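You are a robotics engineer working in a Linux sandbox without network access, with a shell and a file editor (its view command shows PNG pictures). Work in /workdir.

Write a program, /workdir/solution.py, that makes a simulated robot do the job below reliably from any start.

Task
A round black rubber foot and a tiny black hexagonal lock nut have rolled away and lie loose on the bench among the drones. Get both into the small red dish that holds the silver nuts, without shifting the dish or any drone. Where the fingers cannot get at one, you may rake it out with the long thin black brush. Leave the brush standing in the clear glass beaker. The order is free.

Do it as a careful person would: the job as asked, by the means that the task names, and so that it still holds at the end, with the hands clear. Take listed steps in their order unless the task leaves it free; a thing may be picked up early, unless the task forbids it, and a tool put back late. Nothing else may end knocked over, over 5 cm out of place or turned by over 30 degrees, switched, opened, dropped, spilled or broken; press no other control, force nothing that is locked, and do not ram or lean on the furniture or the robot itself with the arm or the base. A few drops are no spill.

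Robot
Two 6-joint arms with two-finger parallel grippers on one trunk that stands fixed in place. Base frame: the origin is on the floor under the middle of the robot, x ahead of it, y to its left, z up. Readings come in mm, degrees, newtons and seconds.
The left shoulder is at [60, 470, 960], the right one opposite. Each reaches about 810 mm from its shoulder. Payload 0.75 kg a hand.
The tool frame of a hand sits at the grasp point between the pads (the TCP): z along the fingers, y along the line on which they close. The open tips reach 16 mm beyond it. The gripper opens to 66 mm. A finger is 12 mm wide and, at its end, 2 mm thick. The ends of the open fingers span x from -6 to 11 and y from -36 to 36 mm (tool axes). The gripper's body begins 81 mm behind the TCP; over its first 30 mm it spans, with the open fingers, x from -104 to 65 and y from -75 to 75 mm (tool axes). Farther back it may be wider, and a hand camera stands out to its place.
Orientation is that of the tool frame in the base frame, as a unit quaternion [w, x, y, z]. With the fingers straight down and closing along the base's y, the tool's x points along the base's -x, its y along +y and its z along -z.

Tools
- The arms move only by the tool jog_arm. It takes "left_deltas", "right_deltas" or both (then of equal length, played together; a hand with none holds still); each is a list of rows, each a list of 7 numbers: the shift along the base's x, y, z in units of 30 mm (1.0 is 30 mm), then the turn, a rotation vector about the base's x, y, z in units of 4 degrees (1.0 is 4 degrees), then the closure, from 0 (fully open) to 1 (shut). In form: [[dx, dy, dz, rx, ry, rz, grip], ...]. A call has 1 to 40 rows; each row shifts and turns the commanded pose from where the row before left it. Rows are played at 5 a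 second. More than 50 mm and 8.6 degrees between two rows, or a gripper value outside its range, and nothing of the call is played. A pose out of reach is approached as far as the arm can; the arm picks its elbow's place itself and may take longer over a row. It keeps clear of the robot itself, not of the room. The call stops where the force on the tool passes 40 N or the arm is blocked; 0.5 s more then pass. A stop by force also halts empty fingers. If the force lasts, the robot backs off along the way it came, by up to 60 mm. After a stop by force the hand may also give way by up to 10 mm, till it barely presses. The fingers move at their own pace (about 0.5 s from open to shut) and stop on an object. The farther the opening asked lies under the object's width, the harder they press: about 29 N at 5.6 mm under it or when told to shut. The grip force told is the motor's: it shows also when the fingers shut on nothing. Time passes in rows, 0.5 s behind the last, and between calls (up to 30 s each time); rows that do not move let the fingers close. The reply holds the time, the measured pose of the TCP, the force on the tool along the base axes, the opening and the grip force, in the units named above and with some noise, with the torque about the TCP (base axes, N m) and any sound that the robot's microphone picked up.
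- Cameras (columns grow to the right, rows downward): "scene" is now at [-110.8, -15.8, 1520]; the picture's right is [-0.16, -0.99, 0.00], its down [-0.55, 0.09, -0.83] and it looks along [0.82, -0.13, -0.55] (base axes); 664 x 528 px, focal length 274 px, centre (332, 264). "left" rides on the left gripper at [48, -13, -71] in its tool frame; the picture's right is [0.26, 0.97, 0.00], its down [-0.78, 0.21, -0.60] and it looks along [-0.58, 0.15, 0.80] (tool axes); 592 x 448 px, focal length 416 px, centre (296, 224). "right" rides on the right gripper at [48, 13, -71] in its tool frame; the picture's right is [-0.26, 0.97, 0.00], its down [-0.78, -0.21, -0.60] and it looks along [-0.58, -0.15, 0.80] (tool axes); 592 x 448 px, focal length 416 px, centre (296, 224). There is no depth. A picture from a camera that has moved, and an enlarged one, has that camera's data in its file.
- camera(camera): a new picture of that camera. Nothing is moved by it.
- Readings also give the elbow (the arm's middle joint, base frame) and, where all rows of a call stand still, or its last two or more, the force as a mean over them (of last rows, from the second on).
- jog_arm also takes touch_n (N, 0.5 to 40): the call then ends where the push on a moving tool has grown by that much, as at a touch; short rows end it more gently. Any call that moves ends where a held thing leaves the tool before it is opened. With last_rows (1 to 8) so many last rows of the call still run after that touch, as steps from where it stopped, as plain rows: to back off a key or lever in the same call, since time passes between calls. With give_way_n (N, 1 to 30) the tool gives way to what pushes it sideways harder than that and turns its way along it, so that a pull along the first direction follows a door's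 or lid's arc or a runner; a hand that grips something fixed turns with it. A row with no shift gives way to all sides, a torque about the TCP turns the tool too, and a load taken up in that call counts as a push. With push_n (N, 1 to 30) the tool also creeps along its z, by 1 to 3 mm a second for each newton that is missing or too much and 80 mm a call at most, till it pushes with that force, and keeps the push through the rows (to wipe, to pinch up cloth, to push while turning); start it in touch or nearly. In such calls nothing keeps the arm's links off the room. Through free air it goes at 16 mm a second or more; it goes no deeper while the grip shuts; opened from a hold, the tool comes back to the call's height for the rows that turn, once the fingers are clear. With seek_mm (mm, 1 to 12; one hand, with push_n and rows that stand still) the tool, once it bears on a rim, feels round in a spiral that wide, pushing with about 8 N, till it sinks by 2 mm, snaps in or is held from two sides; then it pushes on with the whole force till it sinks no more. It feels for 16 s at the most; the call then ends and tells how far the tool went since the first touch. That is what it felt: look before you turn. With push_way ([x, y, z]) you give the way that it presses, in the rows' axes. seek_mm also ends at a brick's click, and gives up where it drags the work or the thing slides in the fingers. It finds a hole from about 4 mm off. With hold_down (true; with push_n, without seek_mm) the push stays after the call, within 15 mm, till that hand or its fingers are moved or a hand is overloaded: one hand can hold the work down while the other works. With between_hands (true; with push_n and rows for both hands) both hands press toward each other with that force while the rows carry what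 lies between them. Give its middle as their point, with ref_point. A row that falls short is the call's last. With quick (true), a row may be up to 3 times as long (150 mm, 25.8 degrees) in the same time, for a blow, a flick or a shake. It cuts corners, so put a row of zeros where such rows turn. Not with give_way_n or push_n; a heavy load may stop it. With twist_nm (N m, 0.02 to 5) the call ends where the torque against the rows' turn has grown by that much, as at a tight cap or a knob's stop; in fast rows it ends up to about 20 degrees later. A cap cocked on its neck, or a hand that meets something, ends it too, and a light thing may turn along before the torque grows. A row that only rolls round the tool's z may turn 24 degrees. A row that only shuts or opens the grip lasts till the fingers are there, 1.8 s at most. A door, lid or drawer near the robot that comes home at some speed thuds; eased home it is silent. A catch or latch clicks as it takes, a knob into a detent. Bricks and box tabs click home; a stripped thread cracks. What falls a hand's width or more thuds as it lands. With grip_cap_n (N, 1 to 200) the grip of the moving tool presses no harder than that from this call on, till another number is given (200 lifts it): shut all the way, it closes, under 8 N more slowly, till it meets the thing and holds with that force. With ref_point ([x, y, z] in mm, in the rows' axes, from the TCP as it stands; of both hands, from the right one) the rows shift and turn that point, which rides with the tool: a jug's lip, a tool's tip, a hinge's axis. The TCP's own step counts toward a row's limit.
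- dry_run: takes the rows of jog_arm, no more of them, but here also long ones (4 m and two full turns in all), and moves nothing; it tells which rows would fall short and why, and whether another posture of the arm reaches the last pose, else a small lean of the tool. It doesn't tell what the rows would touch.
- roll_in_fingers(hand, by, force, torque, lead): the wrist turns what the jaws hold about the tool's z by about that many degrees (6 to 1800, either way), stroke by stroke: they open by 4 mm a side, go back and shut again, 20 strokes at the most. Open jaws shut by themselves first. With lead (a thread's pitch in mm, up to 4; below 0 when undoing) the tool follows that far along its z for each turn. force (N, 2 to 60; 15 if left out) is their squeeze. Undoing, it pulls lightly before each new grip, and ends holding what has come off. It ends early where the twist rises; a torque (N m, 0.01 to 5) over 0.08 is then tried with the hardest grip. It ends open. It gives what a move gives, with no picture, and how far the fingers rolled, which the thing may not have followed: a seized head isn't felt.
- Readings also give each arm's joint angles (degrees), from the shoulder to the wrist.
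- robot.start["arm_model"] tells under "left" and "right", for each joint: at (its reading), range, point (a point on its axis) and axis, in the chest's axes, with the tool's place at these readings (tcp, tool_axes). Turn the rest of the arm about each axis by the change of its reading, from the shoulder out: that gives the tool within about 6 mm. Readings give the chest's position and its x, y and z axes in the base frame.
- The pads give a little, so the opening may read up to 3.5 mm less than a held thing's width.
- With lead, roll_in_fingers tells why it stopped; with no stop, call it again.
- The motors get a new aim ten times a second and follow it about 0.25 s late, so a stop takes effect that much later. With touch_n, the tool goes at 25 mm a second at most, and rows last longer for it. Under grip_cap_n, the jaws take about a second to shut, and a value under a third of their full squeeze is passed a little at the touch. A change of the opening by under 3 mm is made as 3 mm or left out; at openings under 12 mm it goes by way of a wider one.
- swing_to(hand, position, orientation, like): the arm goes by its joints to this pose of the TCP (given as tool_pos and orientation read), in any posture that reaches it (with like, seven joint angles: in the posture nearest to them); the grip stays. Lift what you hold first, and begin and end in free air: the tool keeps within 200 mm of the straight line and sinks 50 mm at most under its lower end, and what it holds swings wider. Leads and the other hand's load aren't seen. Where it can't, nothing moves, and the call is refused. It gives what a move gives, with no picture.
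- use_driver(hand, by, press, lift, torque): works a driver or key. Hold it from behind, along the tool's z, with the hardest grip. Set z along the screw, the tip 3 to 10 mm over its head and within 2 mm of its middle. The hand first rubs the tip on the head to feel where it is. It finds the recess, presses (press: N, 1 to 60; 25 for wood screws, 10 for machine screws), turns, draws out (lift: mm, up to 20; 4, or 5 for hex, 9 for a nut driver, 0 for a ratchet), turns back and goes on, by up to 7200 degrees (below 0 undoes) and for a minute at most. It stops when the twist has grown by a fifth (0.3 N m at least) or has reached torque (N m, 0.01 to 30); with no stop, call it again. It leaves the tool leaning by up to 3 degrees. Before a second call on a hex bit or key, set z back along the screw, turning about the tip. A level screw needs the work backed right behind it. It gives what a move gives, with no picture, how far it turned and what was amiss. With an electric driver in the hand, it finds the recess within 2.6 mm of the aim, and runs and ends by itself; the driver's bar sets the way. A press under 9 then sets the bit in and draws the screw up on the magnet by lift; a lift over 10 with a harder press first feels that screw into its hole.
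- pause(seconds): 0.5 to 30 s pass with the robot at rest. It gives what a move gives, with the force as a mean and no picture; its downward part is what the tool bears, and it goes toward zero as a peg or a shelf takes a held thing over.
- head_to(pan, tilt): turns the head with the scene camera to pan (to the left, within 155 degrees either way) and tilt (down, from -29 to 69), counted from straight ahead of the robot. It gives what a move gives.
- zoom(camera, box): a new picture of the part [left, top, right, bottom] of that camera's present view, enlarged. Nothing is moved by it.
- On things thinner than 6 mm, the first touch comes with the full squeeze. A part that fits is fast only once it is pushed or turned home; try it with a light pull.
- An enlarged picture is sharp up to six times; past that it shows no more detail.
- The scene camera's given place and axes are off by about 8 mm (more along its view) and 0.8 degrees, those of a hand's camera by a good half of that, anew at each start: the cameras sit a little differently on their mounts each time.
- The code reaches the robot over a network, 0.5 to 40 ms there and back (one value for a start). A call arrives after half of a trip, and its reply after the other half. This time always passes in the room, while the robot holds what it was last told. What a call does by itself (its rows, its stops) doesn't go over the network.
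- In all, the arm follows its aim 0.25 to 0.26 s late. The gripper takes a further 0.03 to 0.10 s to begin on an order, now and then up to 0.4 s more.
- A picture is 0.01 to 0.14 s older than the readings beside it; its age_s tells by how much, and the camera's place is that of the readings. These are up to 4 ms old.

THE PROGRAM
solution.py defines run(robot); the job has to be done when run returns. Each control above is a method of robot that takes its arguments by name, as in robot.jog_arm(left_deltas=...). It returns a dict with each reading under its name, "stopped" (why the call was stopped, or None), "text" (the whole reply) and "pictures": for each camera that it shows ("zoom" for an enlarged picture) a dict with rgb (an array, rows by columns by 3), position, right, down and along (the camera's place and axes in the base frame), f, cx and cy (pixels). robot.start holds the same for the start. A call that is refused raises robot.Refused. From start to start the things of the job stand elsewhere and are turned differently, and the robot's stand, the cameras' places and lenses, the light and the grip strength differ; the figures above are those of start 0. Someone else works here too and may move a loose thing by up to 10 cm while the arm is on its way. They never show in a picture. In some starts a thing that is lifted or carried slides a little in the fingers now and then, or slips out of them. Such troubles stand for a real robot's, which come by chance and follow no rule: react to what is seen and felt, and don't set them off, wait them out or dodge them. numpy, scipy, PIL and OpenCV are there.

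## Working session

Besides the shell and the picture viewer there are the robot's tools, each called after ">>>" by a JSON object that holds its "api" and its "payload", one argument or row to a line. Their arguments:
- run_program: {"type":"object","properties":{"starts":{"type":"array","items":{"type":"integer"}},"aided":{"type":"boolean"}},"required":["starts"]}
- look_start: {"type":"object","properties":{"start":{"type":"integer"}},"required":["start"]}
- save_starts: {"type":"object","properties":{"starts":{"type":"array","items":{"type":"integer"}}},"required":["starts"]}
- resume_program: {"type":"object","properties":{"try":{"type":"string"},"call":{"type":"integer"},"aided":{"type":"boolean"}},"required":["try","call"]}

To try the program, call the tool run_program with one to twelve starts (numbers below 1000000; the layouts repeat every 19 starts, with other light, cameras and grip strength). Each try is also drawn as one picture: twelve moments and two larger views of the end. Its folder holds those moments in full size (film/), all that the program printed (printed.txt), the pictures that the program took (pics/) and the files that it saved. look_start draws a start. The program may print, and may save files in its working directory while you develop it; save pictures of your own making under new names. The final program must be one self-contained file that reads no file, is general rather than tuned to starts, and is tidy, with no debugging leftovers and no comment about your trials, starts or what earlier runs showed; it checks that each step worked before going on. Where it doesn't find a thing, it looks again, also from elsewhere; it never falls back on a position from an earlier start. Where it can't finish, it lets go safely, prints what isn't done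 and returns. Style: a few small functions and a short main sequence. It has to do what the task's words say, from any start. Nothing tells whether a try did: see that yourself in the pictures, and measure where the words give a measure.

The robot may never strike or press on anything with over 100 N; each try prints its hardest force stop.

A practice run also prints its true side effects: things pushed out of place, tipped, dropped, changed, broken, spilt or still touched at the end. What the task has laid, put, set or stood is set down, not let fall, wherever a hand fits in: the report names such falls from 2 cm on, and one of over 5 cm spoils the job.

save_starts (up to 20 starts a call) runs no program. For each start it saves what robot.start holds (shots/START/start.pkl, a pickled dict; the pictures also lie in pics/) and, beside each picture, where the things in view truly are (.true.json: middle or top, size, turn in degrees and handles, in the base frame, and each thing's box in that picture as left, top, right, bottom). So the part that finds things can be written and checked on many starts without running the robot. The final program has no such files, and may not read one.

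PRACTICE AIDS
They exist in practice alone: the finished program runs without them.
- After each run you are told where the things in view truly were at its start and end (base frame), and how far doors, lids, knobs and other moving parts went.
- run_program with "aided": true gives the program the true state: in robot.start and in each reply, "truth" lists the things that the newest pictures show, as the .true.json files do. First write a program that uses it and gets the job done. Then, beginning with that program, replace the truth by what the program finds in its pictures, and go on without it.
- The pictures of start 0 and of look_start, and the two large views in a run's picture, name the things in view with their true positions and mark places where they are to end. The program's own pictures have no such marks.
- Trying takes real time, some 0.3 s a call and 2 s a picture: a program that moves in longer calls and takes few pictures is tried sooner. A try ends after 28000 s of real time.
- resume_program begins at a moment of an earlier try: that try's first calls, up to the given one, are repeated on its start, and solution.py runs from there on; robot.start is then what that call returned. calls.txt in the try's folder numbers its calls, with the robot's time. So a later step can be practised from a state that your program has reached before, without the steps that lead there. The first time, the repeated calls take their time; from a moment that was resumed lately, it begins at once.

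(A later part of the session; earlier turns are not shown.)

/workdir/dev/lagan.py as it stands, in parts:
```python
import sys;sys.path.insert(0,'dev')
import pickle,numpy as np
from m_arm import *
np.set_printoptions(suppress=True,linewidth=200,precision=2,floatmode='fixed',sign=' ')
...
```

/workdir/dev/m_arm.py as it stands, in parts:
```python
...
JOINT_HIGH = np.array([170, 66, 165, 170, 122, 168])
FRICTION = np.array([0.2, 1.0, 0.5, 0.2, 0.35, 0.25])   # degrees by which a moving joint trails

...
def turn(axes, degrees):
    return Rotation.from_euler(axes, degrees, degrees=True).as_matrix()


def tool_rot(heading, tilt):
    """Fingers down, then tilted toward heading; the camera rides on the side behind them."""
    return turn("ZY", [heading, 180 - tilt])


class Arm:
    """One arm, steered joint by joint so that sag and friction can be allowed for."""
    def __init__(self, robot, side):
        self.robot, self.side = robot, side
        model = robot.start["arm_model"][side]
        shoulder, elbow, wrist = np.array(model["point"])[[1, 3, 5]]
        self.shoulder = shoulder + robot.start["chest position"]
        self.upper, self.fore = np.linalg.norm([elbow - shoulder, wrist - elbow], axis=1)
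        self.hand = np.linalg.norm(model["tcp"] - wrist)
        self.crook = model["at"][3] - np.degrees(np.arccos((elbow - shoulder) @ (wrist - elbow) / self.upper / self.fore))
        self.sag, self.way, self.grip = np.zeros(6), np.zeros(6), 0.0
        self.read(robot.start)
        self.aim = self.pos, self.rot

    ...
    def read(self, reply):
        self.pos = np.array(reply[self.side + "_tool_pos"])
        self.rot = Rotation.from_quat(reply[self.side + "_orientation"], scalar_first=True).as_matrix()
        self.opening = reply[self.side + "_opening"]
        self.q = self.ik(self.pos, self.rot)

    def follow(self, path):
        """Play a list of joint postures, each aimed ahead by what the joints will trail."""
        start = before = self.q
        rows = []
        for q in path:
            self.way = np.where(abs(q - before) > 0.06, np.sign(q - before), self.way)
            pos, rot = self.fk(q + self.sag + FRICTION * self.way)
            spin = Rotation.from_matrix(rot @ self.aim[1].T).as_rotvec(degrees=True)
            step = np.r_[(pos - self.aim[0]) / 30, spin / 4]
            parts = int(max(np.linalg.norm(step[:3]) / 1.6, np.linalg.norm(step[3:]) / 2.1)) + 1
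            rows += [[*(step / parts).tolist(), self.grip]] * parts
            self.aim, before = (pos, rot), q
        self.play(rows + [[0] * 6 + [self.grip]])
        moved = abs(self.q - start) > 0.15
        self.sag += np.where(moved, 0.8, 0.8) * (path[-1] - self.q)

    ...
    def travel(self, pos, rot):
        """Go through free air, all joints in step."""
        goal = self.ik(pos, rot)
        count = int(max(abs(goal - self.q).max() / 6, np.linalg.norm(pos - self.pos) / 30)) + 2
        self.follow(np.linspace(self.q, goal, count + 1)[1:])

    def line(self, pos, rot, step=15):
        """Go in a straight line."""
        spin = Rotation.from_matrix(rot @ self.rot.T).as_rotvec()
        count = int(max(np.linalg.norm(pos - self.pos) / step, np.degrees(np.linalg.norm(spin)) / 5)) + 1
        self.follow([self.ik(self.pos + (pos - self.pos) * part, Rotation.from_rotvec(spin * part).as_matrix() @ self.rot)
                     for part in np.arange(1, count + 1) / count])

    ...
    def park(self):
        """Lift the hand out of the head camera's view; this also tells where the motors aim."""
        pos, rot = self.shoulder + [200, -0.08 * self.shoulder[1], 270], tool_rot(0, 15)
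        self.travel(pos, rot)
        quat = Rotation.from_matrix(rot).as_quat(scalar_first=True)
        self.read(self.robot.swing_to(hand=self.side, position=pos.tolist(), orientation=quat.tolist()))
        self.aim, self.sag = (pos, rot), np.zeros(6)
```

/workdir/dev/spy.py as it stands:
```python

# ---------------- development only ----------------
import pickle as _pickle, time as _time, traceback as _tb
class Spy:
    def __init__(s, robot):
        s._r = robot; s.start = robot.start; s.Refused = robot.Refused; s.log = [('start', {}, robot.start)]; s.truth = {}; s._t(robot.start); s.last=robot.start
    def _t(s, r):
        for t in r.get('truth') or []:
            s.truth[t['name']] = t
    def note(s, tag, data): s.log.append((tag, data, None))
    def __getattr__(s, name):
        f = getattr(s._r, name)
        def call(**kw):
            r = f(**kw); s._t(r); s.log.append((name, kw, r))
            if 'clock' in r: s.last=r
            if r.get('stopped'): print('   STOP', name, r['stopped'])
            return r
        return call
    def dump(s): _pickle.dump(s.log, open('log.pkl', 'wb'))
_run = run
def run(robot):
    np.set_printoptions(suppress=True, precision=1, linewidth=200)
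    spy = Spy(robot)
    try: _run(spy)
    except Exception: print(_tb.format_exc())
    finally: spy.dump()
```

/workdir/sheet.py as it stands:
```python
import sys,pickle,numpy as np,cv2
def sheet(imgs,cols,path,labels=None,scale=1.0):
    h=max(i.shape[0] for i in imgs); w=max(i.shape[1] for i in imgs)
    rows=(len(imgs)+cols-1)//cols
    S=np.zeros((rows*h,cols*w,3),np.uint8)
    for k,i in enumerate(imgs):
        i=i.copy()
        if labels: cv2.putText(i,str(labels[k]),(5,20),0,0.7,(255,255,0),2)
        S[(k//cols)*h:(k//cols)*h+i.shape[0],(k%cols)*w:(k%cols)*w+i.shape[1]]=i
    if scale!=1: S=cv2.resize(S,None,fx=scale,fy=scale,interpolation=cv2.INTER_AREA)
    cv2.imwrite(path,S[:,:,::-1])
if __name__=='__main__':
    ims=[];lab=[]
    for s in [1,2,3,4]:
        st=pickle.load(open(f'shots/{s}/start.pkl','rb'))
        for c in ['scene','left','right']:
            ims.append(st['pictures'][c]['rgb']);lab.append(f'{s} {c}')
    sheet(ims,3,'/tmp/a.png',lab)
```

View /tmp/a.png

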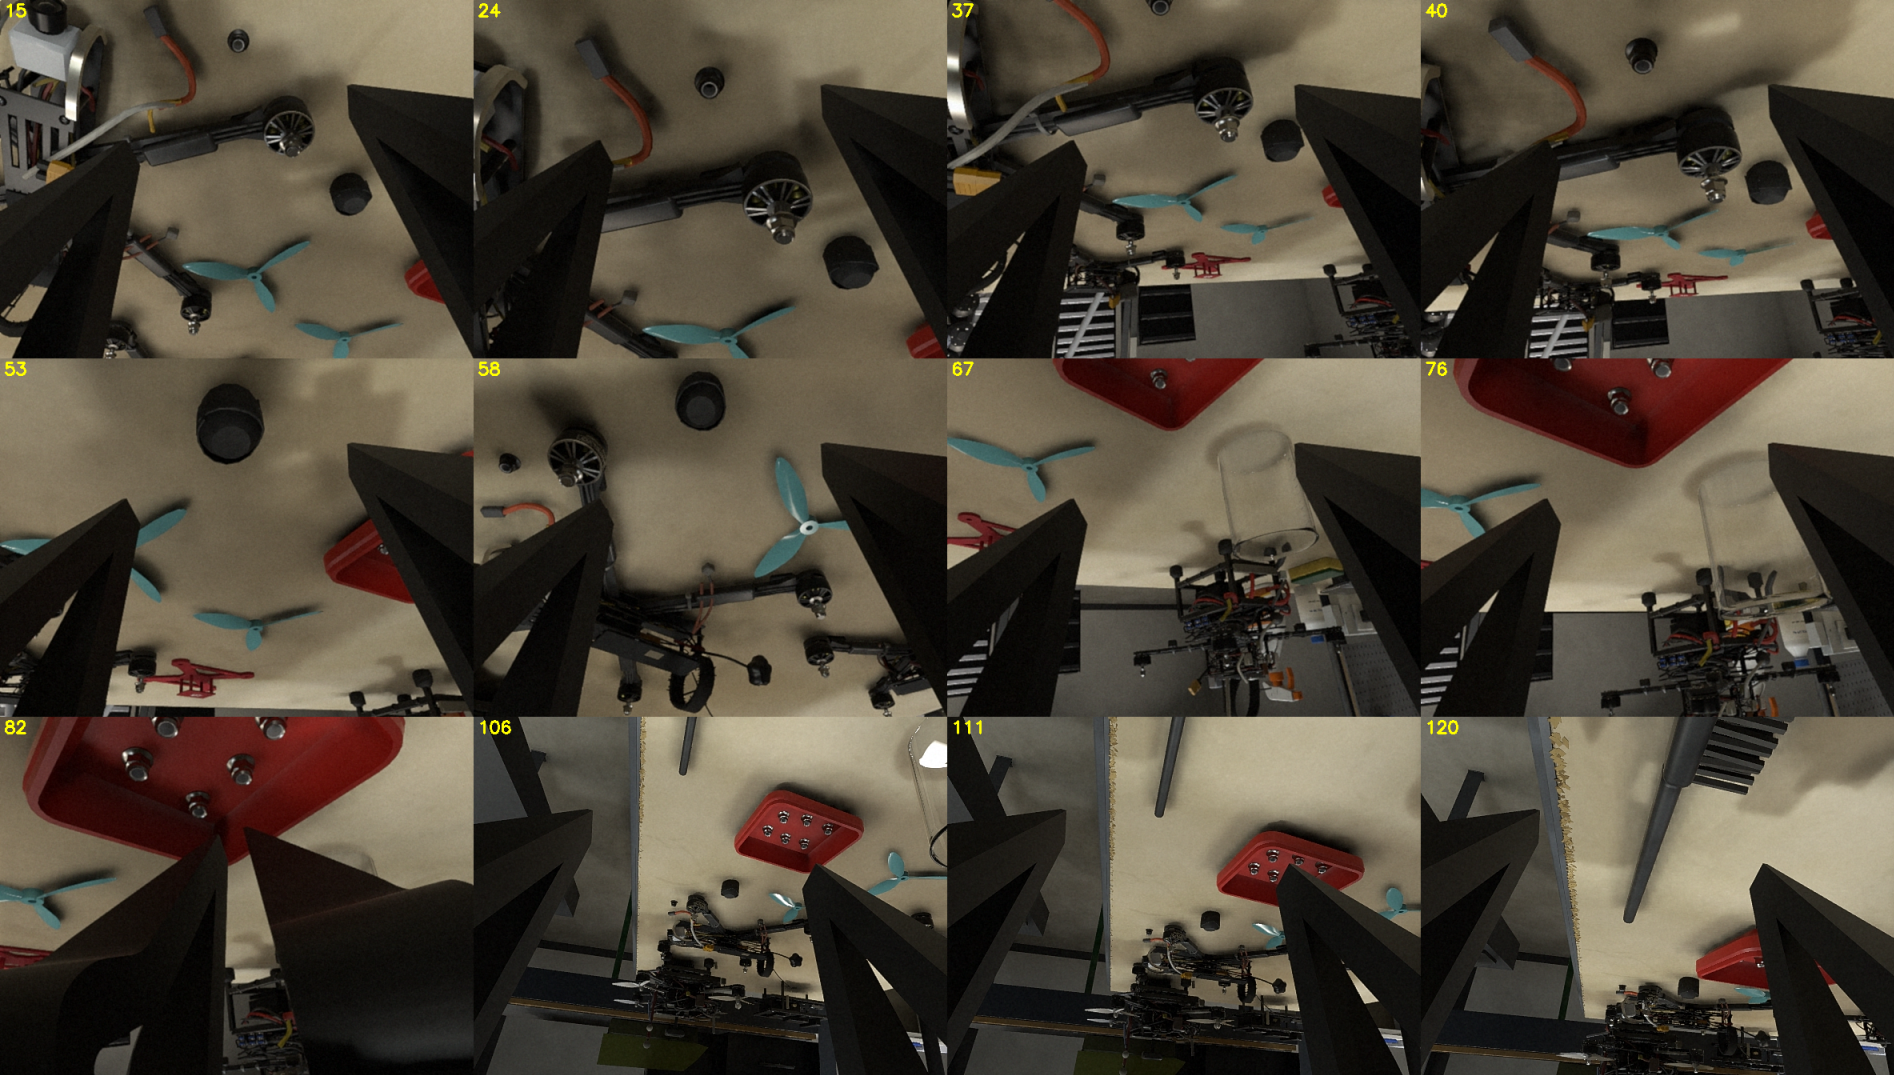

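```bash
cd /workdir; python3 - <<'E'
s=open('dev/m_arm.py').read()
s=s.replace("FRICTION = np.array([0.2, 1.0, 0.5, 0.2, 0.35, 0.25])   # degrees by which a moving joint trails",
"FRICTION = np.array([0.13, 1.0, 0.42, 0.1, 0.25, 0.15])   # degrees by which a moving joint trails\nSAG = np.array([0, -1.15, -0.25, 0, -0.05, 0])            # degrees by which the weight pulls it off")
s=s.replace("self.sag, self.way, self.grip = np.zeros(6), np.zeros(6), 0.0","self.sag, self.way, self.grip = SAG, np.zeros(6), 0.0")
s=s.replace("""        moved = abs(self.q - start) > 0.15
        self.sag += np.where(moved, 0.8, 0.8) * (path[-1] - self.q)""","""        self.sag = self.sag + 0.4 * (path[-1] - self.q)""")
s=s.replace("start = before = self.q","before = self.q")
s=s.replace("self.aim, self.sag = (pos, rot), np.zeros(6)","self.aim, self.sag = (pos, rot), SAG")
open('dev/m_arm.py','w').write(s)
s=open('dev/spy.py').read()
s=s.replace("    try: _run(spy)","    import sys\n    out=sys.stdout; sys.stdout=open('dev.txt','w')\n    try: _run(spy)").replace("finally: spy.dump()","finally:\n        spy.dump(); sys.stdout.close(); sys.stdout=out")
open('dev/spy.py','w').write(s)
E
cat > dev/x2.py <<'E'

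def run(robot):
    L,R=Arm(robot,'left'),Arm(robot,'right')
    for a in (L,R):
        a.line(a.pos+[-30,0,50],a.rot@turn('Y',-8),30); a.park()
    def proj(p,X):
        d=X-p['position'];z=d@p['along'];return np.array([d@p['right']/z*p['f']+p['cx'],d@p['down']/z*p['f']+p['cy']]),z
    def go(a,X,head,tilt,dist,size,ang=29):
        rot=tool_rot(head,tilt)
        s=-1 if a.side=='left' else 1
        cam=np.array([48,13*s,-71.]);ray=np.array([-np.sin(np.radians(ang)),-0.14*s,np.cos(np.radians(ang))])
        pos=X-rot@(cam+dist*ray)
        a.line(pos,rot);e=(a.pos-pos).round(1)
        print(a.side,X,head,tilt,'tip',(pos+16*rot[:,2]).round(),'err',e,'sag',a.sag.round(2).tolist(),'q',a.q)
        p=robot.camera(camera=a.side)['pictures'][a.side]
        if size:
            uv,z=proj(p,X);w=size/z*p['f'];h=w*448/592
            l=int(np.clip(uv[0]-w,0,592-2*w));t=int(np.clip(uv[1]-h,0,448-2*h))
            robot.zoom(camera=a.side,box=[l,t,int(l+2*w),int(t+2*h)])
    T=lambda n:np.array(robot.truth[n]['centre'])
    R.travel(np.array([330,-250,1080.]),tool_rot(35,0));robot.camera(camera='right')
    n,f,d=T('lock nut'),T('rubber foot'),T('nut dish')
    go(R,n,30,0,160,30);go(R,n,30,0,130,25);go(R,n,30,25,180,35,25);go(R,n,30,25,150,30,25)
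    go(R,f,35,0,200,0);go(R,f,35,0,150,35);go(R,f,35,30,190,35,25);go(R,f,35,30,160,35,25)
    go(R,d,35,30,260,90,22);go(R,d,35,30,200,0,22);go(R,d,35,15,260,90,22)
    go(R,d,-30,0,300,100,25)
    R.park()
    b=T('flux brush')
    L.travel(b+[0,60,220],tool_rot(-45,10));robot.camera(camera='left')
    go(L,b,-10,0,260,130,25);go(L,b+[0,60,0],-10,0,160,50,25);go(L,b,-90,10,260,0,25);go(L,b,-90,30,220,0,25)
    L.line(L.pos+[0,0,120],L.rot)
    L.park()
    robot.head_to(pan=0,tilt=47)
    p=robot.camera(camera='scene')['pictures']['scene']
    for X in (b,d,T('lab beaker'),n):
        uv,z=proj(p,X);robot.zoom(camera='scene',box=[int(uv[0]-55),int(uv[1]-44),int(uv[0]+56),int(uv[1]+44)])
E
cat dev/m_arm.py dev/x2.py dev/spy.py > solution.py
```

```text
(no output)
```

>>> {"api": "run_program", "payload": {
  "starts": [2],
  "aided": true
}}

```text
start 2: the program ran to its end; ended at 63 s after 65 calls; force stops 0; side effects: none; picture: runs/005_start2/film.png
truly, at the start (base frame, mm): rubber foot middle [389.0, -117.0, 911.0], turned -82.0 degrees; nut dish middle [480.0, -120.0, 911.0], turned -90.0 degrees; lock nut middle [360.0, -313.0, 904.0], turned -70.0 degrees; flux brush middle [347.0, 52.0, 906.0], turned -90.0 degrees; lab beaker middle [434.0, 258.0, 947.0], turned 36.0 degrees; propeller nut middle [391.0, -275.0, 938.0], turned -90.0 degrees; long-range drone motor middle [391.0, -275.0, 920.0], turned to 0.0 degrees (shut 0.0, open 360.0); spare nut middle [468.0, -141.0, 906.0], turned -84.0 degrees; spare nut middle [461.0, -118.0, 906.0], turned -67.0 degrees; spare nut middle [463.0, -92.0, 906.0], turned -71.0 degrees; spare nut middle [494.0, -144.0, 906.0], turned -55.0 degrees; spare nut middle [497.0, -121.0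, 906.0], turned -41.0 degrees; spare nut middle [496.0, -98.0, 906.0], turned -75.0 degrees; propeller middle [532.0, -241.0, 904.0], turned 157.0 degrees; long-range drone middle [485.0, -405.0, 945.0], turned -94.0 degrees; propeller nut middle [590.0, -286.0, 938.0], turned -90.0 degrees
truly, at the end (base frame, mm): rubber foot middle [385.0, -217.0, 911.0], turned -73.0 degrees; nut dish middle [480.0, -120.0, 911.0], turned -90.0 degrees; lock nut middle [360.0, -313.0, 904.0], turned -70.0 degrees; flux brush middle [347.0, 52.0, 906.0], turned -90.0 degrees; lab beaker middle [434.0, 258.0, 947.0], turned 36.0 degrees; cargo drone tracking ball middle [362.0, -609.0, 1109.0], turned 178.0 degrees; cargo drone tracking ball middle [361.0, -593.0, 1076.0], turned 178.0 degrees; screw-on propeller middle [323.0, -525.0, 1000.0], turned -90.0 degrees; cargo drone motor middle [329.0, -536.0, 987.0], turned to -0.0 degrees (shut 0.0, open 360.0); propeller nut middle [362.0, -518.0, 938.0], turned -90.0 degrees; long-range drone motor middle [362.0, -518.0, 920.0], turned to 0.0 degrees (shut 0.0, open 360.0); propeller nut middle [391.0, -275.0, 938.0], turned -90.0 degrees; long-range drone motor middle [391.0, -275.0, 920.0], turned to 0.0 degrees (shut 0.0, open 360.0); long-range drone middle [485.0, -405.0, 945.0], turned -94.0 degrees; screw-on propeller middle [535.0, -532.0, 1000.0], turned -90.0 degrees; cargo drone motor middle [541.0, -543.0, 987.0], turned to -0.0 degrees (shut 0.0, open 360.0)
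truly, parts that move: long-range drone motor turns from 0 (shut) to 360 (open) degrees: 0 at the start, 0 to 0 on the way, 0 at the end; cargo drone motor turns from 0 (shut) to 360 (open) degrees: -0 at the start, -0 to -0 on the way, -0 at the end; cargo drone motor turns from 0 (shut) to 360 (open) degrees: -0 at the start, -0 to -0 on the way, -0 at the end; long-range drone motor turns from 0 (shut) to 360 (open) degrees: 0 at the start, 0 to 0 on the way, 0 at the end; long-range drone motor turns from 0 (shut) to 360 (open) degrees: 0 at the start, 0 to 0 on the way, 0 at the end; cargo drone motor turns from 0 (shut) to 360 (open) degrees: -0 at the start, -0 to -0 on the way, -0 at the end; long-range drone motor turns from 0 (shut) to 360 (open) degrees: 0 at the start, 0 to 0 on the way, 0 at the end; long-range drone motor turns from 0 (shut) to 360 (open) degrees: 0 at the start, 0 to 0 on the way, 0 at the end
```

```bash
cd /workdir; cat runs/005_start2/dev.txt | cut -c1-200; python3 - <<'E'
import pickle
from sheet import sheet
L=pickle.load(open('runs/005_start2/log.pkl','rb'))
ims=[(i,p['rgb']) for i,(n,k,r) in enumerate(L) if n=='zoom' for c,p in r['pictures'].items()]
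print(len(ims))
sel=[1,3,4,6,7,8,9,10,11,12,13,14]
sheet([ims[i][1] for i in sel],4,'/tmp/a.png',[ims[i][0] for i in sel],0.75)
E
```

```text
right [ 360. -313.  904.] 30 0 tip [ 330. -320.  957.] err [-0.9  0.   3.2] sag [0.03, -0.89, -0.3, -0.03, -0.16, -0.03] q [ 29.2  -7.4 114.7   0.   72.3  -0.8]
right [ 360. -313.  904.] 30 0 tip [ 344. -316.  931.] err [-0.7  0.3 -1.9] sag [0.03, -0.93, -0.4, -0.09, -0.05, -0.01] q [ 28.5  -2.3 115.4   0.2  67.   -1.6]
right [ 360. -313.  904.] 30 25 tip [ 304. -331.  961.] err [-0.1 -0.4  4.5] sag [0.01, -0.55, -0.41, -0.01, -0.04, -0.08] q [ 29.5 -30.3 137.6   0.1  46.8  -0.5]
right [ 360. -313.  904.] 30 25 tip [ 326. -323.  942.] err [ 0.3  0.4 -2.1] sag [-0.06, -0.75, -0.38, 0.09, -0.03, -0.15] q [ 28.6 -22.3 136.8   0.8  41.   -2.1]
right [ 389. -117.  911.] 35 0 tip [ 340. -133.  999.] err [ 0.7 -0.3 -3.3] sag [-0.03, -0.95, -0.34, 0.11, -0.1, -0.05] q [50.2 16.3 77.5 -0.  86.8 15. ]
right [ 389. -117.  911.] 35 0 tip [ 364. -125.  955.] err [-0.6  0.4 -3.1] sag [-0.04, -1.11, -0.33, 0.06, -0.13, 0.02] q [48.7 21.6 77.8  0.1 81.  13.5]
right [ 389. -117.  911.] 35 30 tip [ 323. -146.  969.] err [-0.  -0.5  2.9] sag [0.04, -0.92, -0.34, -0.15, -0.11, 0.17] q [ 56.   -5.1 115.8 -15.3  41.6  30.2]
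right [ 389. -117.  911.] 35 30 tip [ 346. -136.  951.] err [-0.2 -0.4 -1.7] sag [0.07, -0.93, -0.49, -0.16, 0.09, 0.15] q [ 54.    0.5 113.7 -15.2  38.1  28.7]
right [ 480. -120.  911.] 35 30 tip [ 368. -170. 1020.] err [-0.2 -0.9  2.2] sag [0.13, -0.82, -0.44, -0.28, -0.02, 0.31] q [ 47.2  -5.8 106.5  -7.7  50.   15.5]
right [ 480. -120.  911.] 35 30 tip [ 412. -149.  983.] err [-0.7  0.3 -1.8] sag [0.09, -0.88, -0.47, -0.26, -0.03, 0.27] q [ 44.6   4.4 102.3  -6.8  44.1  13.2]
right [ 480. -120.  911.] 35 15 tip [ 395. -151. 1047.] err [ 1.8 -1.3 -2.1] sag [0.12, -1.06, -0.36, -0.08, -0.19, 0.06] q [44.7  9.8 78.6 -3.  77.4 10.6]
right [ 480. -120.  911.] -30 0 tip [ 426.  -55. 1096.] err [-26.8 -28.8 -35.9] sag [0.04, -0.65, -2.01, 0.04, 0.74, 0.03] q [ 48.8  45.3  15.4  -0.3 120.1  78.6]
left [347.  52. 906.] -10 0 tip [ 282.   40. 1055.] err [ 1.2  0.5 -0. ] sag [0.03, -1.28, -0.1, -0.06, -0.17, 0.04] q [-62.6  28.3  47.4   0.  104.6 -52.5]
left [347. 112. 906.] -10 0 tip [326. 106. 964.] err [-0.8 -0.3 -3. ] sag [0.03, -1.36, -0.21, 0.05, -0.07, -0.06] q [-53.8  19.2  79.8  -0.3  81.2 -43.6]
left [347.  52. 906.] -90 10 tip [ 324.  139. 1042.] err [0.6 1.  0.9] sag [-0.04, -1.32, -0.19, 0.07, -0.11, -0.09] q [-47.9   6.7  82.5  -6.8  83.3  42.4]
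left [347.  52. 906.] -90 30 tip [329. 147. 981.] err [0.1 0.6 1. ] sag [0.02, -1.21, -0.22, -0.14, -0.03, 0.03] q [-38.8  -0.4 108.1 -27.7  55.5  63.9]
16
```

View /tmp/a.png

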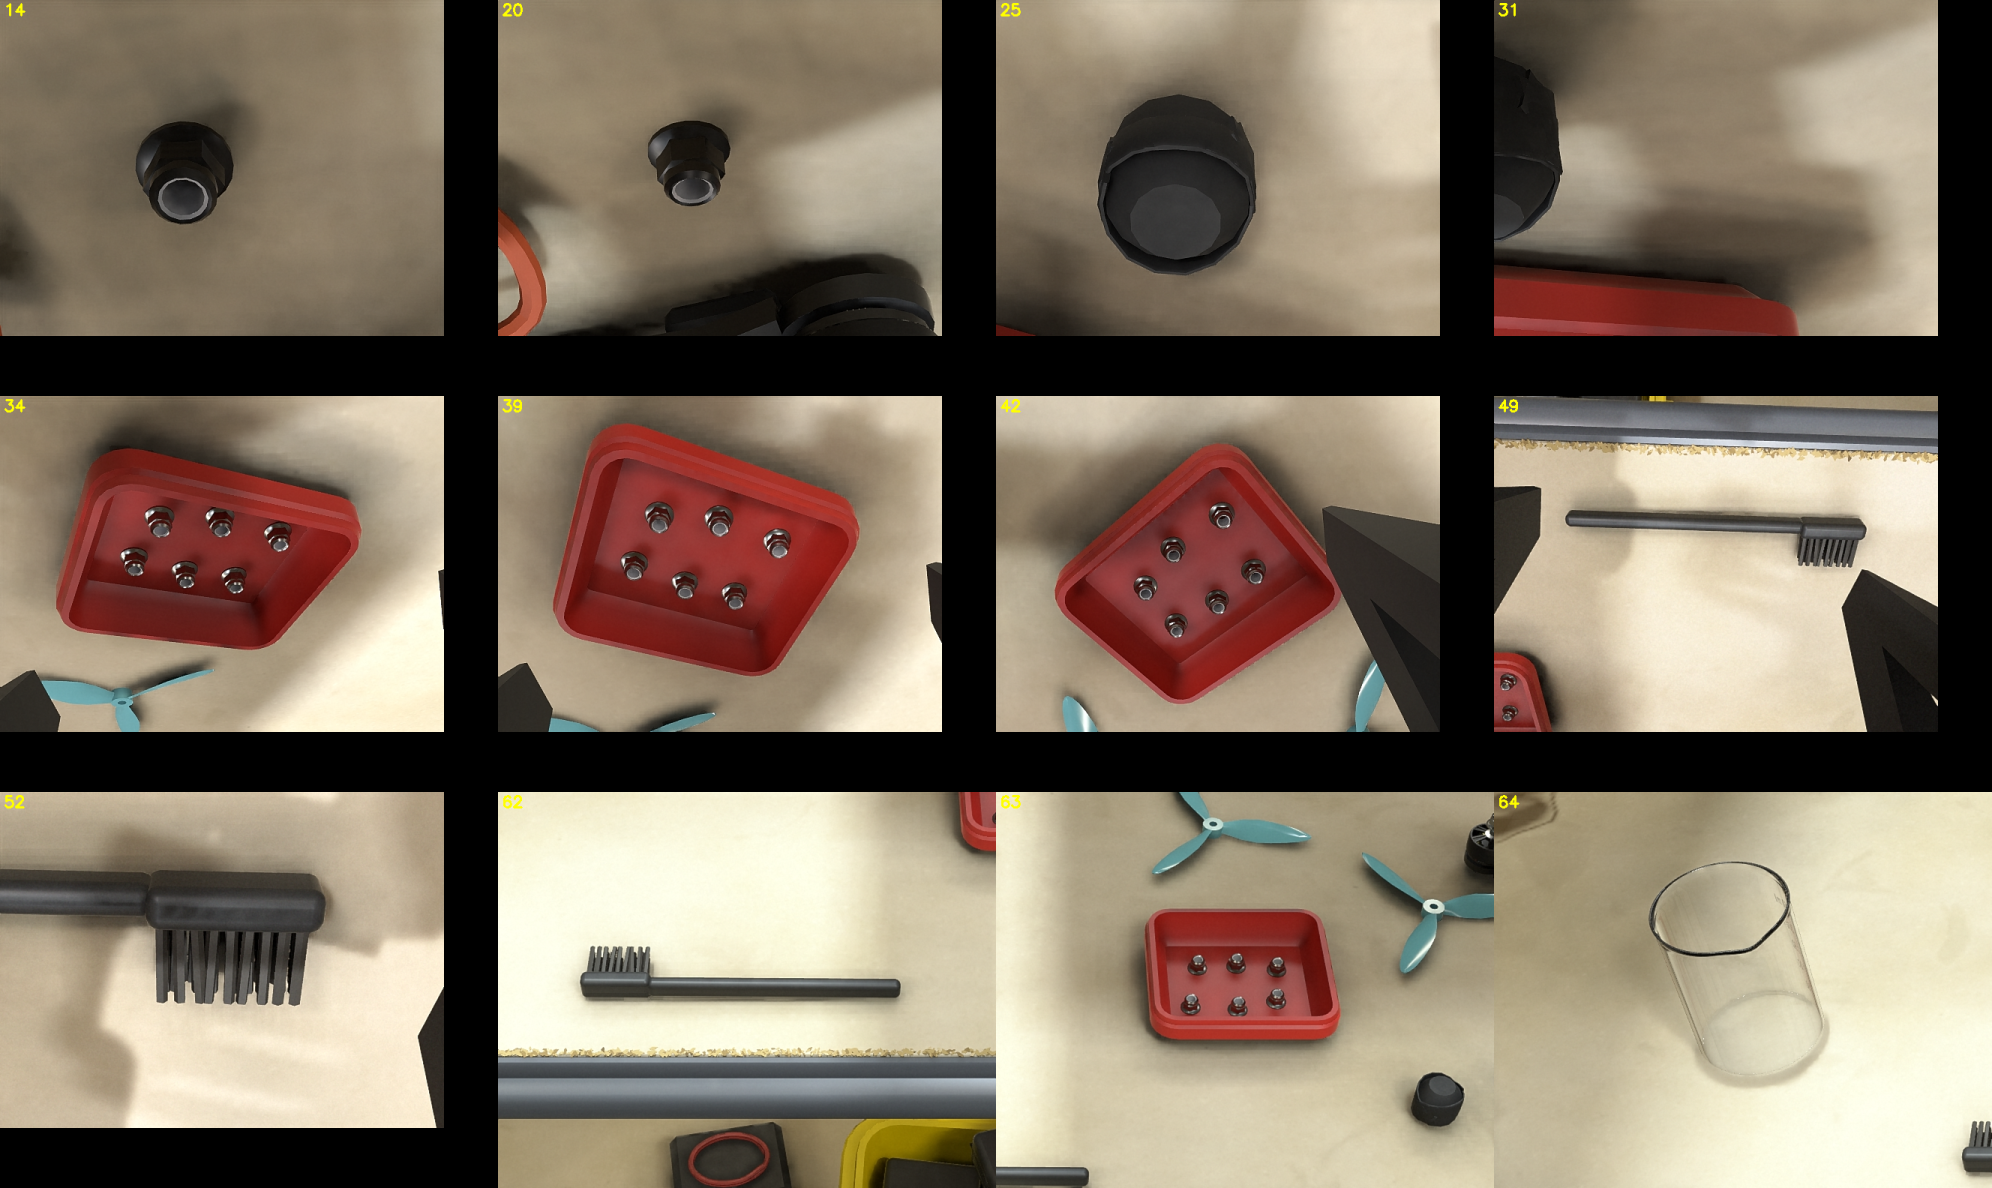

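```bash
cd /workdir; python3 - <<'E'
import pickle
L=pickle.load(open('runs/005_start2/log.pkl','rb'))
last=None
for i,(n,k,r) in enumerate(L):
    if r and 'clock' in r and 17<i<34:
        f=[t['centre'] for t in r['truth'] if t['name']=='rubber foot']
        print(i,n,r['clock'],r['right_tool_pos'],f)
E
```

```text
18 jog_arm 18.3 [320.4, -326.4, 954.3] [[389.0, -117.0, 911.0]]
21 jog_arm 21.9 [341.0, -133.1, 1011.6] [[389.0, -117.0, 911.0]]
23 jog_arm 23.5 [363.6, -124.2, 968.1] [[389.0, -117.0, 911.0]]
26 jog_arm 25.8 [316.8, -151.4, 985.4] [[389.0, -117.0, 911.0]]
29 jog_arm 27.2 [339.2, -140.7, 963.6] [[388.0, -142.0, 911.0]]
32 jog_arm 29.2 [361.7, -175.0, 1035.8] [[385.0, -217.0, 911.0]]
```

>>> {"api": "save_starts", "payload": {
  "starts": [19,20,21,22,23,24,25,26,27,28,29,30,31,32,33,34,35,36,37,38]
}}

```text
shots/19: start.pkl, pics/000_scene.true.json, pics/000_right.true.json, pics/000_left.true.json
shots/20: start.pkl, pics/000_scene.true.json, pics/000_right.true.json, pics/000_left.true.json
shots/21: start.pkl, pics/000_scene.true.json, pics/000_right.true.json, pics/000_left.true.json
shots/22: start.pkl, pics/000_scene.true.json, pics/000_right.true.json, pics/000_left.true.json
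shots/23: start.pkl, pics/000_scene.true.json, pics/000_right.true.json, pics/000_left.true.json
shots/24: start.pkl, pics/000_scene.true.json, pics/000_right.true.json, pics/000_left.true.json
shots/25: start.pkl, pics/000_scene.true.json, pics/000_right.true.json, pics/000_left.true.json
shots/26: start.pkl, pics/000_scene.true.json, pics/000_right.true.json, pics/000_left.true.json
shots/27: start.pkl, pics/000_scene.true.json, pics/000_right.true.json, pics/000_left.true.json
shots/28: start.pkl, pics/000_scene.true.json, pics/000_right.true.json, pics/000_left.true.json
shots/29: start.pkl, pics/000_scene.true.json, pics/000_right.true.json, pics/000_left.true.json
shots/30: start.pkl, pics/000_scene.true.json, pics/000_right.true.json, pics/000_left.true.json
shots/31: start.pkl, pics/000_scene.true.json, pics/000_right.true.json, pics/000_left.true.json
shots/32: start.pkl, pics/000_scene.true.json, pics/000_right.true.json, pics/000_left.true.json
shots/33: start.pkl, pics/000_scene.true.json, pics/000_right.true.json, pics/000_left.true.json
shots/34: start.pkl, pics/000_scene.true.json, pics/000_right.true.json, pics/000_left.true.json
shots/35: start.pkl, pics/000_scene.true.json, pics/000_right.true.json, pics/000_left.true.json
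shots/36: start.pkl, pics/000_scene.true.json, pics/000_right.true.json, pics/000_left.true.json
shots/37: start.pkl, pics/000_scene.true.json, pics/000_right.true.json, pics/000_left.true.json
shots/38: start.pkl, pics/000_scene.true.json, pics/000_right.true.json, pics/000_left.true.json
```

```bash
cd /workdir; cat > dev/cols.py <<'E'
import pickle,json,numpy as np,cv2
np.set_printoptions(suppress=True,precision=2,linewidth=200)
for s in range(39):
    st=pickle.load(open(f'shots/{s}/start.pkl','rb'))
    for c in ('left','right'):
        T={t['name']:t for t in json.load(open(f'shots/{s}/pics/000_{c}.true.json'))['things'] if 'box' in t}
        im=st['pictures'][c]['rgb'].astype(float)
        if 'rubber foot' in T and (s%2==0 or s>30):
            l,t,r,b=T['rubber foot']['box']
            if r-l<15 or b-t<15: continue
            f=im[t+5:b-5,l+5:r-5].reshape(-1,3)
            ring=im[max(0,t-25):b+25,max(0,l-25):r+25].reshape(-1,3)
            tb=np.percentile(ring,65,axis=0)
            d=''
            if 'nut dish' in T:
                l,t,r,b=T['nut dish']['box'];x=im[t:b,l:r].reshape(-1,3);x=x[x[:,0]>1.5*x[:,1]+10]
                if len(x): d=np.median(x,0)
            print(s,c,'table',tb,(tb/tb[0])[1:],'foot',np.median(f,0),np.percentile(f[:,1],95),'ratio',(np.median(f,0)/tb),'dish',d,'noise',np.std(np.diff(im[150:200,280:330,1],axis=1)).round(1))
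E
python3 dev/cols.py
```

```text
0 right table [150. 137. 108.] [0.91 0.72] foot [38. 38. 36.] 59.44999999999999 ratio [0.25 0.28 0.33] dish [82. 30. 25.] noise 2.7
2 right table [173. 159. 136.] [0.92 0.79] foot [45. 44. 43.] 69.0 ratio [0.26 0.28 0.32] dish [118.  42.  38.] noise 3.5
4 right table [141. 122.  92.] [0.87 0.65] foot [37.5 35.  30.5] 46.0 ratio [0.27 0.29 0.33] dish [117.  36.  28.] noise 1.2
8 right table [142. 140. 112.] [0.99 0.79] foot [33.  36.  34.5] 58.0 ratio [0.23 0.26 0.31] dish [64. 21. 15.] noise 1.9
10 right table [171. 153. 128.] [0.89 0.75] foot [37. 35. 33.] 59.0 ratio [0.22 0.23 0.26] dish [116.  43.  38.] noise 1.2
12 right table [163. 153. 132.] [0.94 0.81] foot [29.5 29.  30. ] 66.0 ratio [0.18 0.19 0.23] dish [115.  46.  41.] noise 2.5
14 right table [141. 131. 110.] [0.93 0.78] foot [30. 29. 29.] 49.0 ratio [0.21 0.22 0.26] dish [71. 21. 18.] noise 8.6
16 left table [148. 141. 121.] [0.95 0.82] foot [36. 36. 36.] 59.0 ratio [0.24 0.26 0.3 ] dish [98. 34. 29.] noise 10.1
20 right table [180. 161. 136.] [0.89 0.76] foot [43. 41. 41.] 70.0 ratio [0.24 0.25 0.3 ] dish [125.  40.  36.] noise 1.4
22 left table [191. 176. 146.] [0.92 0.76] foot [32. 31. 29.] 72.0 ratio [0.17 0.18 0.2 ] dish [165.  52.  43.] noise 1.9
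24 left table [142. 134. 115.] [0.94 0.81] foot [31. 31. 32.] 56.0 ratio [0.22 0.23 0.28] dish [103.  40.  37.] noise 3.3
26 right table [122. 114.  96.] [0.93 0.79] foot [26.  26.  25.5] 40.0 ratio [0.21 0.23 0.27] dish [81. 27. 24.] noise 4.3
30 right table [197. 186. 158.] [0.94 0.8 ] foot [49. 50. 49.] 78.0 ratio [0.25 0.27 0.31] dish [129.  51.  47.] noise 3.6
31 right table [175. 158. 138.] [0.9  0.79] foot [34.  32.5 33. ] 70.0 ratio [0.19 0.21 0.24] dish [154.  53.  45.] noise 2.8
33 right table [170.4 150.4 125. ] [0.88 0.73] foot [35. 31. 29.] 55.0 ratio [0.21 0.21 0.23] dish [102.  31.  25.] noise 10.5
34 right table [130. 117.  97.] [0.9  0.75] foot [31.  30.5 29. ] 46.0 ratio [0.24 0.26 0.3 ] dish [99. 38. 35.] noise 1.9
35 left table [115. 103.  88.] [0.9  0.77] foot [32. 31. 31.] 66.0 ratio [0.28 0.3  0.35] dish [89.5 28.  22. ] noise 2.2
36 left table [164. 147. 125.] [0.9  0.76] foot [39. 37. 38.] 79.29999999999995 ratio [0.24 0.25 0.3 ] dish [139.  46.  40.] noise 1.8
38 right table [162. 148. 126.] [0.91 0.78] foot [41.  40.5 41. ] 67.0 ratio [0.25 0.27 0.33] dish [101.  35.  32.] noise 2.5
```

```bash
cd /workdir; cat > dev/m_view.py <<'E'


def disc(radius):
    return cv2.getStructuringElement(cv2.MORPH_ELLIPSE, (2 * int(radius) + 1,) * 2)


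class View:
    """A picture with its camera, sorted into bare bench, black things and red things."""

    def __init__(self, picture, shift=0.0):
        self.eye = picture["position"] + shift
        self.axes = np.array([picture["right"], picture["down"], picture["along"]])
        self.f, self.middle = picture["f"], np.array([picture["cx"], picture["cy"]]) - 0.5
        self.rgb = cv2.GaussianBlur(picture["rgb"].astype(np.float32), (0, 0), 0.9) + 2
        self.size = np.array(self.rgb.shape[1::-1])
        r, g, b = self.rgb.transpose(2, 0, 1)
        self.red = (r > 1.7 * g + 4) & (g < 1.5 * b)
        beige = (g > 70) & (g > 0.8 * r) & (b > 0.55 * r) & (b < 0.9 * r)
        r, g, b = (self.rgb / (np.median(self.rgb[beige], axis=0) if beige.any() else 150)).transpose(2, 0, 1)
        light = cv2.morphologyEx(cv2.resize(g, None, fx=0.125, fy=0.125, interpolation=cv2.INTER_AREA), cv2.MORPH_CLOSE, disc(14))
        self.shade = g / np.maximum(cv2.resize(cv2.blur(light, (5, 5)), tuple(self.size)), 0.55)
        tone = self.shade * (1 - 1.6 * np.clip(b / r - 1.05, 0, 0.22))
        coloured = (r > 1.25 * g + 0.03) | (g > 1.25 * r + 0.03)
        self.black = (tone < 0.36) & ~coloured
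        self.bare = (tone >= 0.36) & ~coloured & ((b < 1.25 * r + 0.02) | (self.rgb[..., 0] > 235))

    def project(self, points):
        local = (points - self.eye) @ self.axes.T
        return local[..., :2] / np.maximum(local[..., 2:], 1) * self.f + self.middle

    def on_level(self, pixels, z):
        """Where the rays through these pixels meet the height z."""
        rays = (np.asarray(pixels) - self.middle) / self.f @ self.axes[:2] + self.axes[2]
        return self.eye + rays * (z - self.eye[2]) / np.minimum(rays[..., 2:], -0.01)

    def sample(self, image, pixels, outside=0):
        u, v = np.moveaxis(np.rint(pixels).astype(int), -1, 0)
        inside = (u >= 0) & (v >= 0) & (u < self.size[0]) & (v < self.size[1])
        return np.where(inside, image[v * inside, u * inside], outside)
E
cat > dev/lib.py <<'E'
import pickle,glob,json,sys
sys.path.insert(0,'/workdir')
from sheet import sheet
def load(*names):
    g={}
    exec(''.join(open(f'/workdir/dev/{n}.py').read() for n in names),g)
    return g
def masks(v):
    import numpy as np
    im=v.rgb.clip(0,255).astype('uint8').copy()
    im[v.black]=(0,0,255);im[v.red]=(255,0,0);im[~v.black&~v.red&~v.bare]=(0,255,0)
    return im
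def pics(run,kinds=('camera','zoom')):
    L=pickle.load(open(glob.glob(f'/workdir/runs/{run}*/log.pkl')[0],'rb'))
    return {i:list(r['pictures'].values())[0] for i,(n,k,r) in enumerate(L) if n in kinds},L
E
python3 - <<'E'
import sys;sys.path.insert(0,'dev')
from lib import *
globals().update(load('m_arm','m_view'))
P,_=pics('005');Q,_=pics('004_start0');S,_=pics('002')
ps=[P[14],P[20],P[25],P[34],P[52],P[63],Q[24],Q[82],S[5],S[7]]+[pickle.load(open(f'shots/{s}/start.pkl','rb'))['pictures']['right'] for s in (14,33)]
sheet([masks(View(p)) for p in ps],4,'/tmp/a.png',None,0.7)
E
```

```text
Traceback (most recent call last):
  File "<stdin>", line 4, in <module>
  File "/workdir/dev/lib.py", line 15, in pics
    return {i:list(r['pictures'].values())[0] for i,(n,k,r) in enumerate(L) if n in kinds},L
                                                    ^^^^^^^
ValueError: not enough values to unpack (expected 3, got 2)
```

View /tmp/a.png

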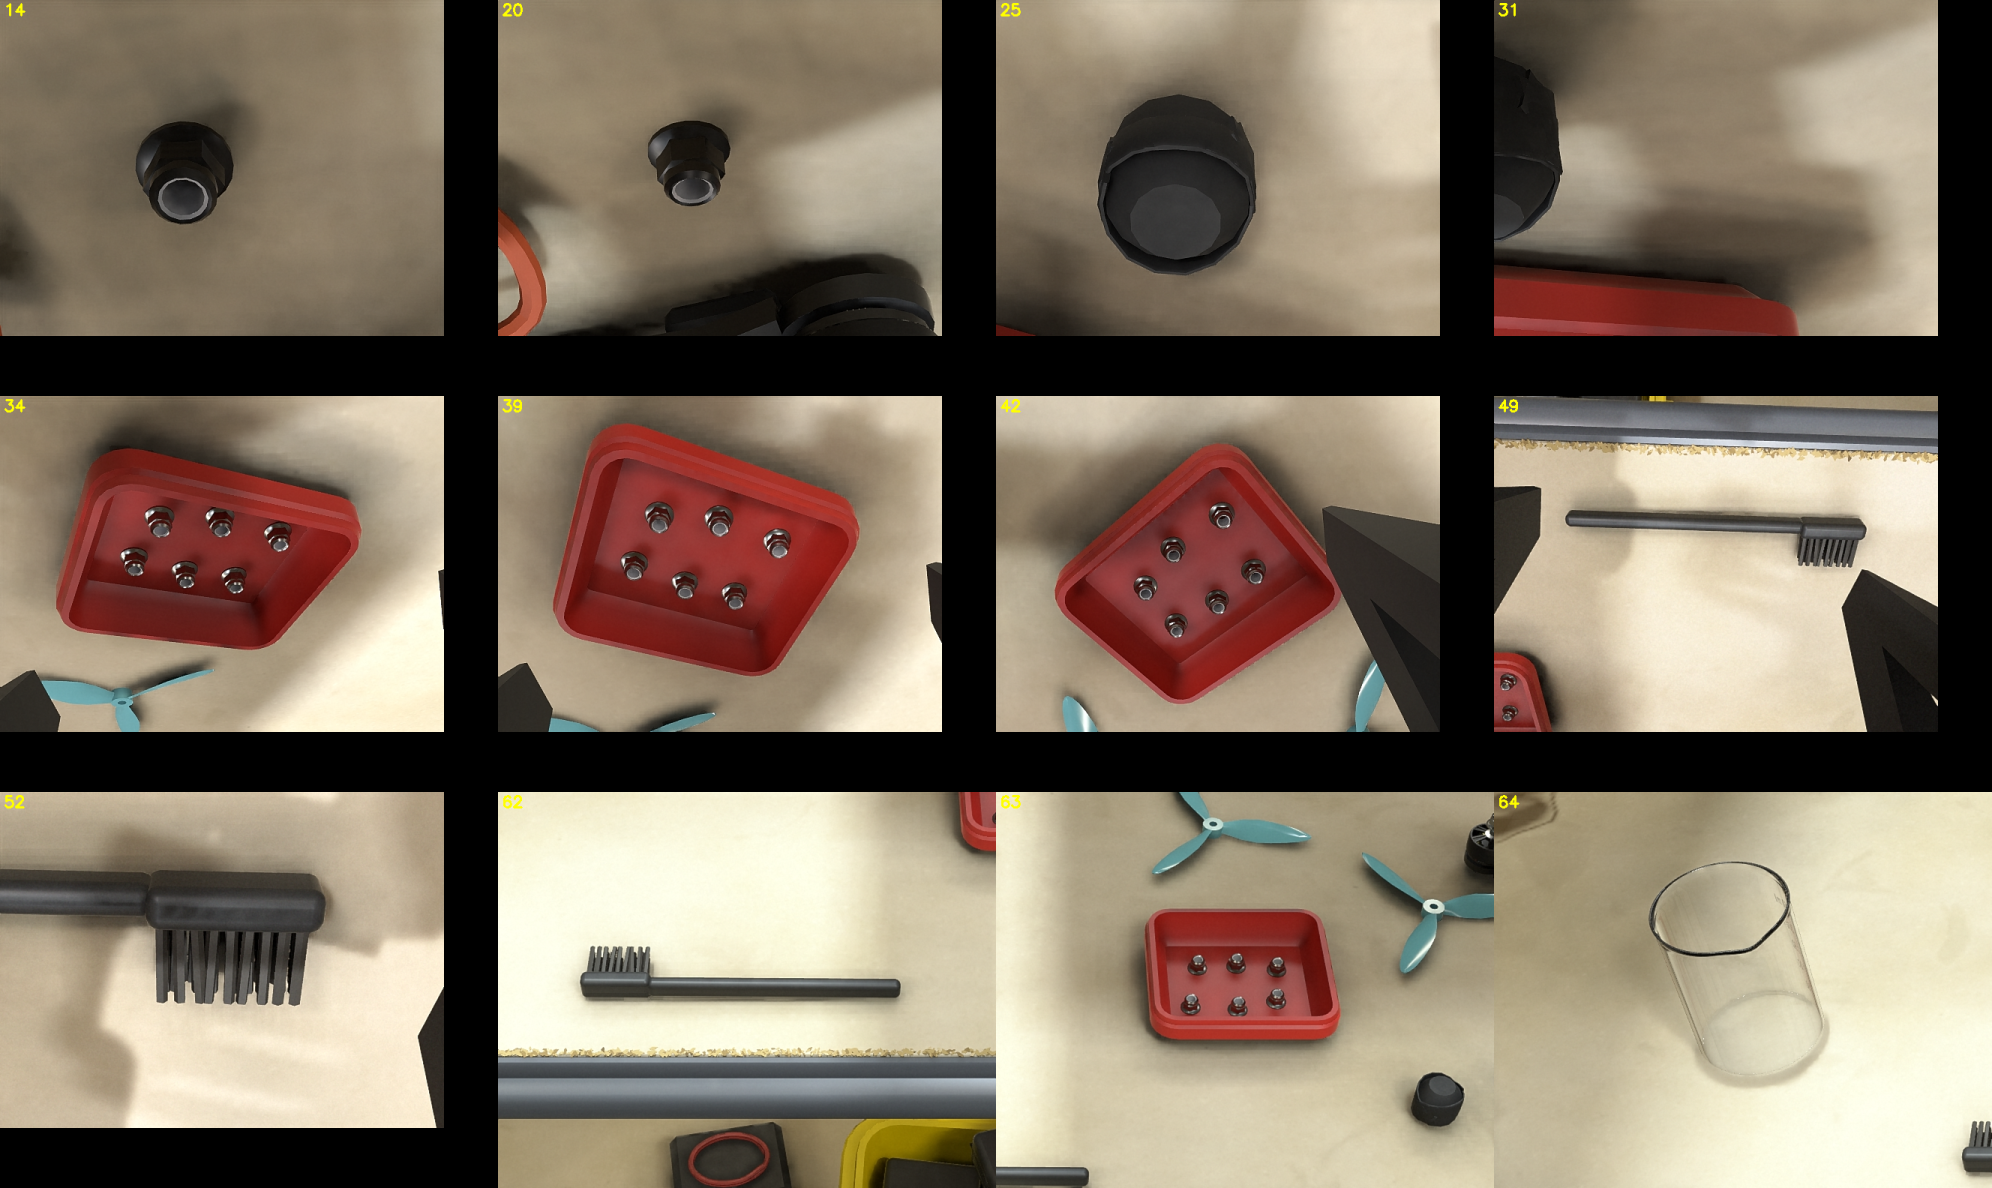

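```bash
cd /workdir; sed -i 's/for i,(n,k,r) in enumerate(L) if n in kinds},L/for i,(n,*_,r) in enumerate(L) if n in kinds},L/' dev/lib.py; rm /tmp/a.png
python3 - <<'E'
import sys;sys.path.insert(0,'dev')
from lib import *
globals().update(load('m_arm','m_view'))
P,_=pics('005');Q,_=pics('004_start0');S,_=pics('002')
ps=[P[14],P[20],P[25],P[34],P[52],P[63],Q[24],Q[82],S[5],S[7]]+[pickle.load(open(f'shots/{s}/start.pkl','rb'))['pictures']['right'] for s in (14,33)]
sheet([masks(View(p)) for p in ps],4,'/tmp/a.png',None,0.6)
E
```

```text
(no output)
```

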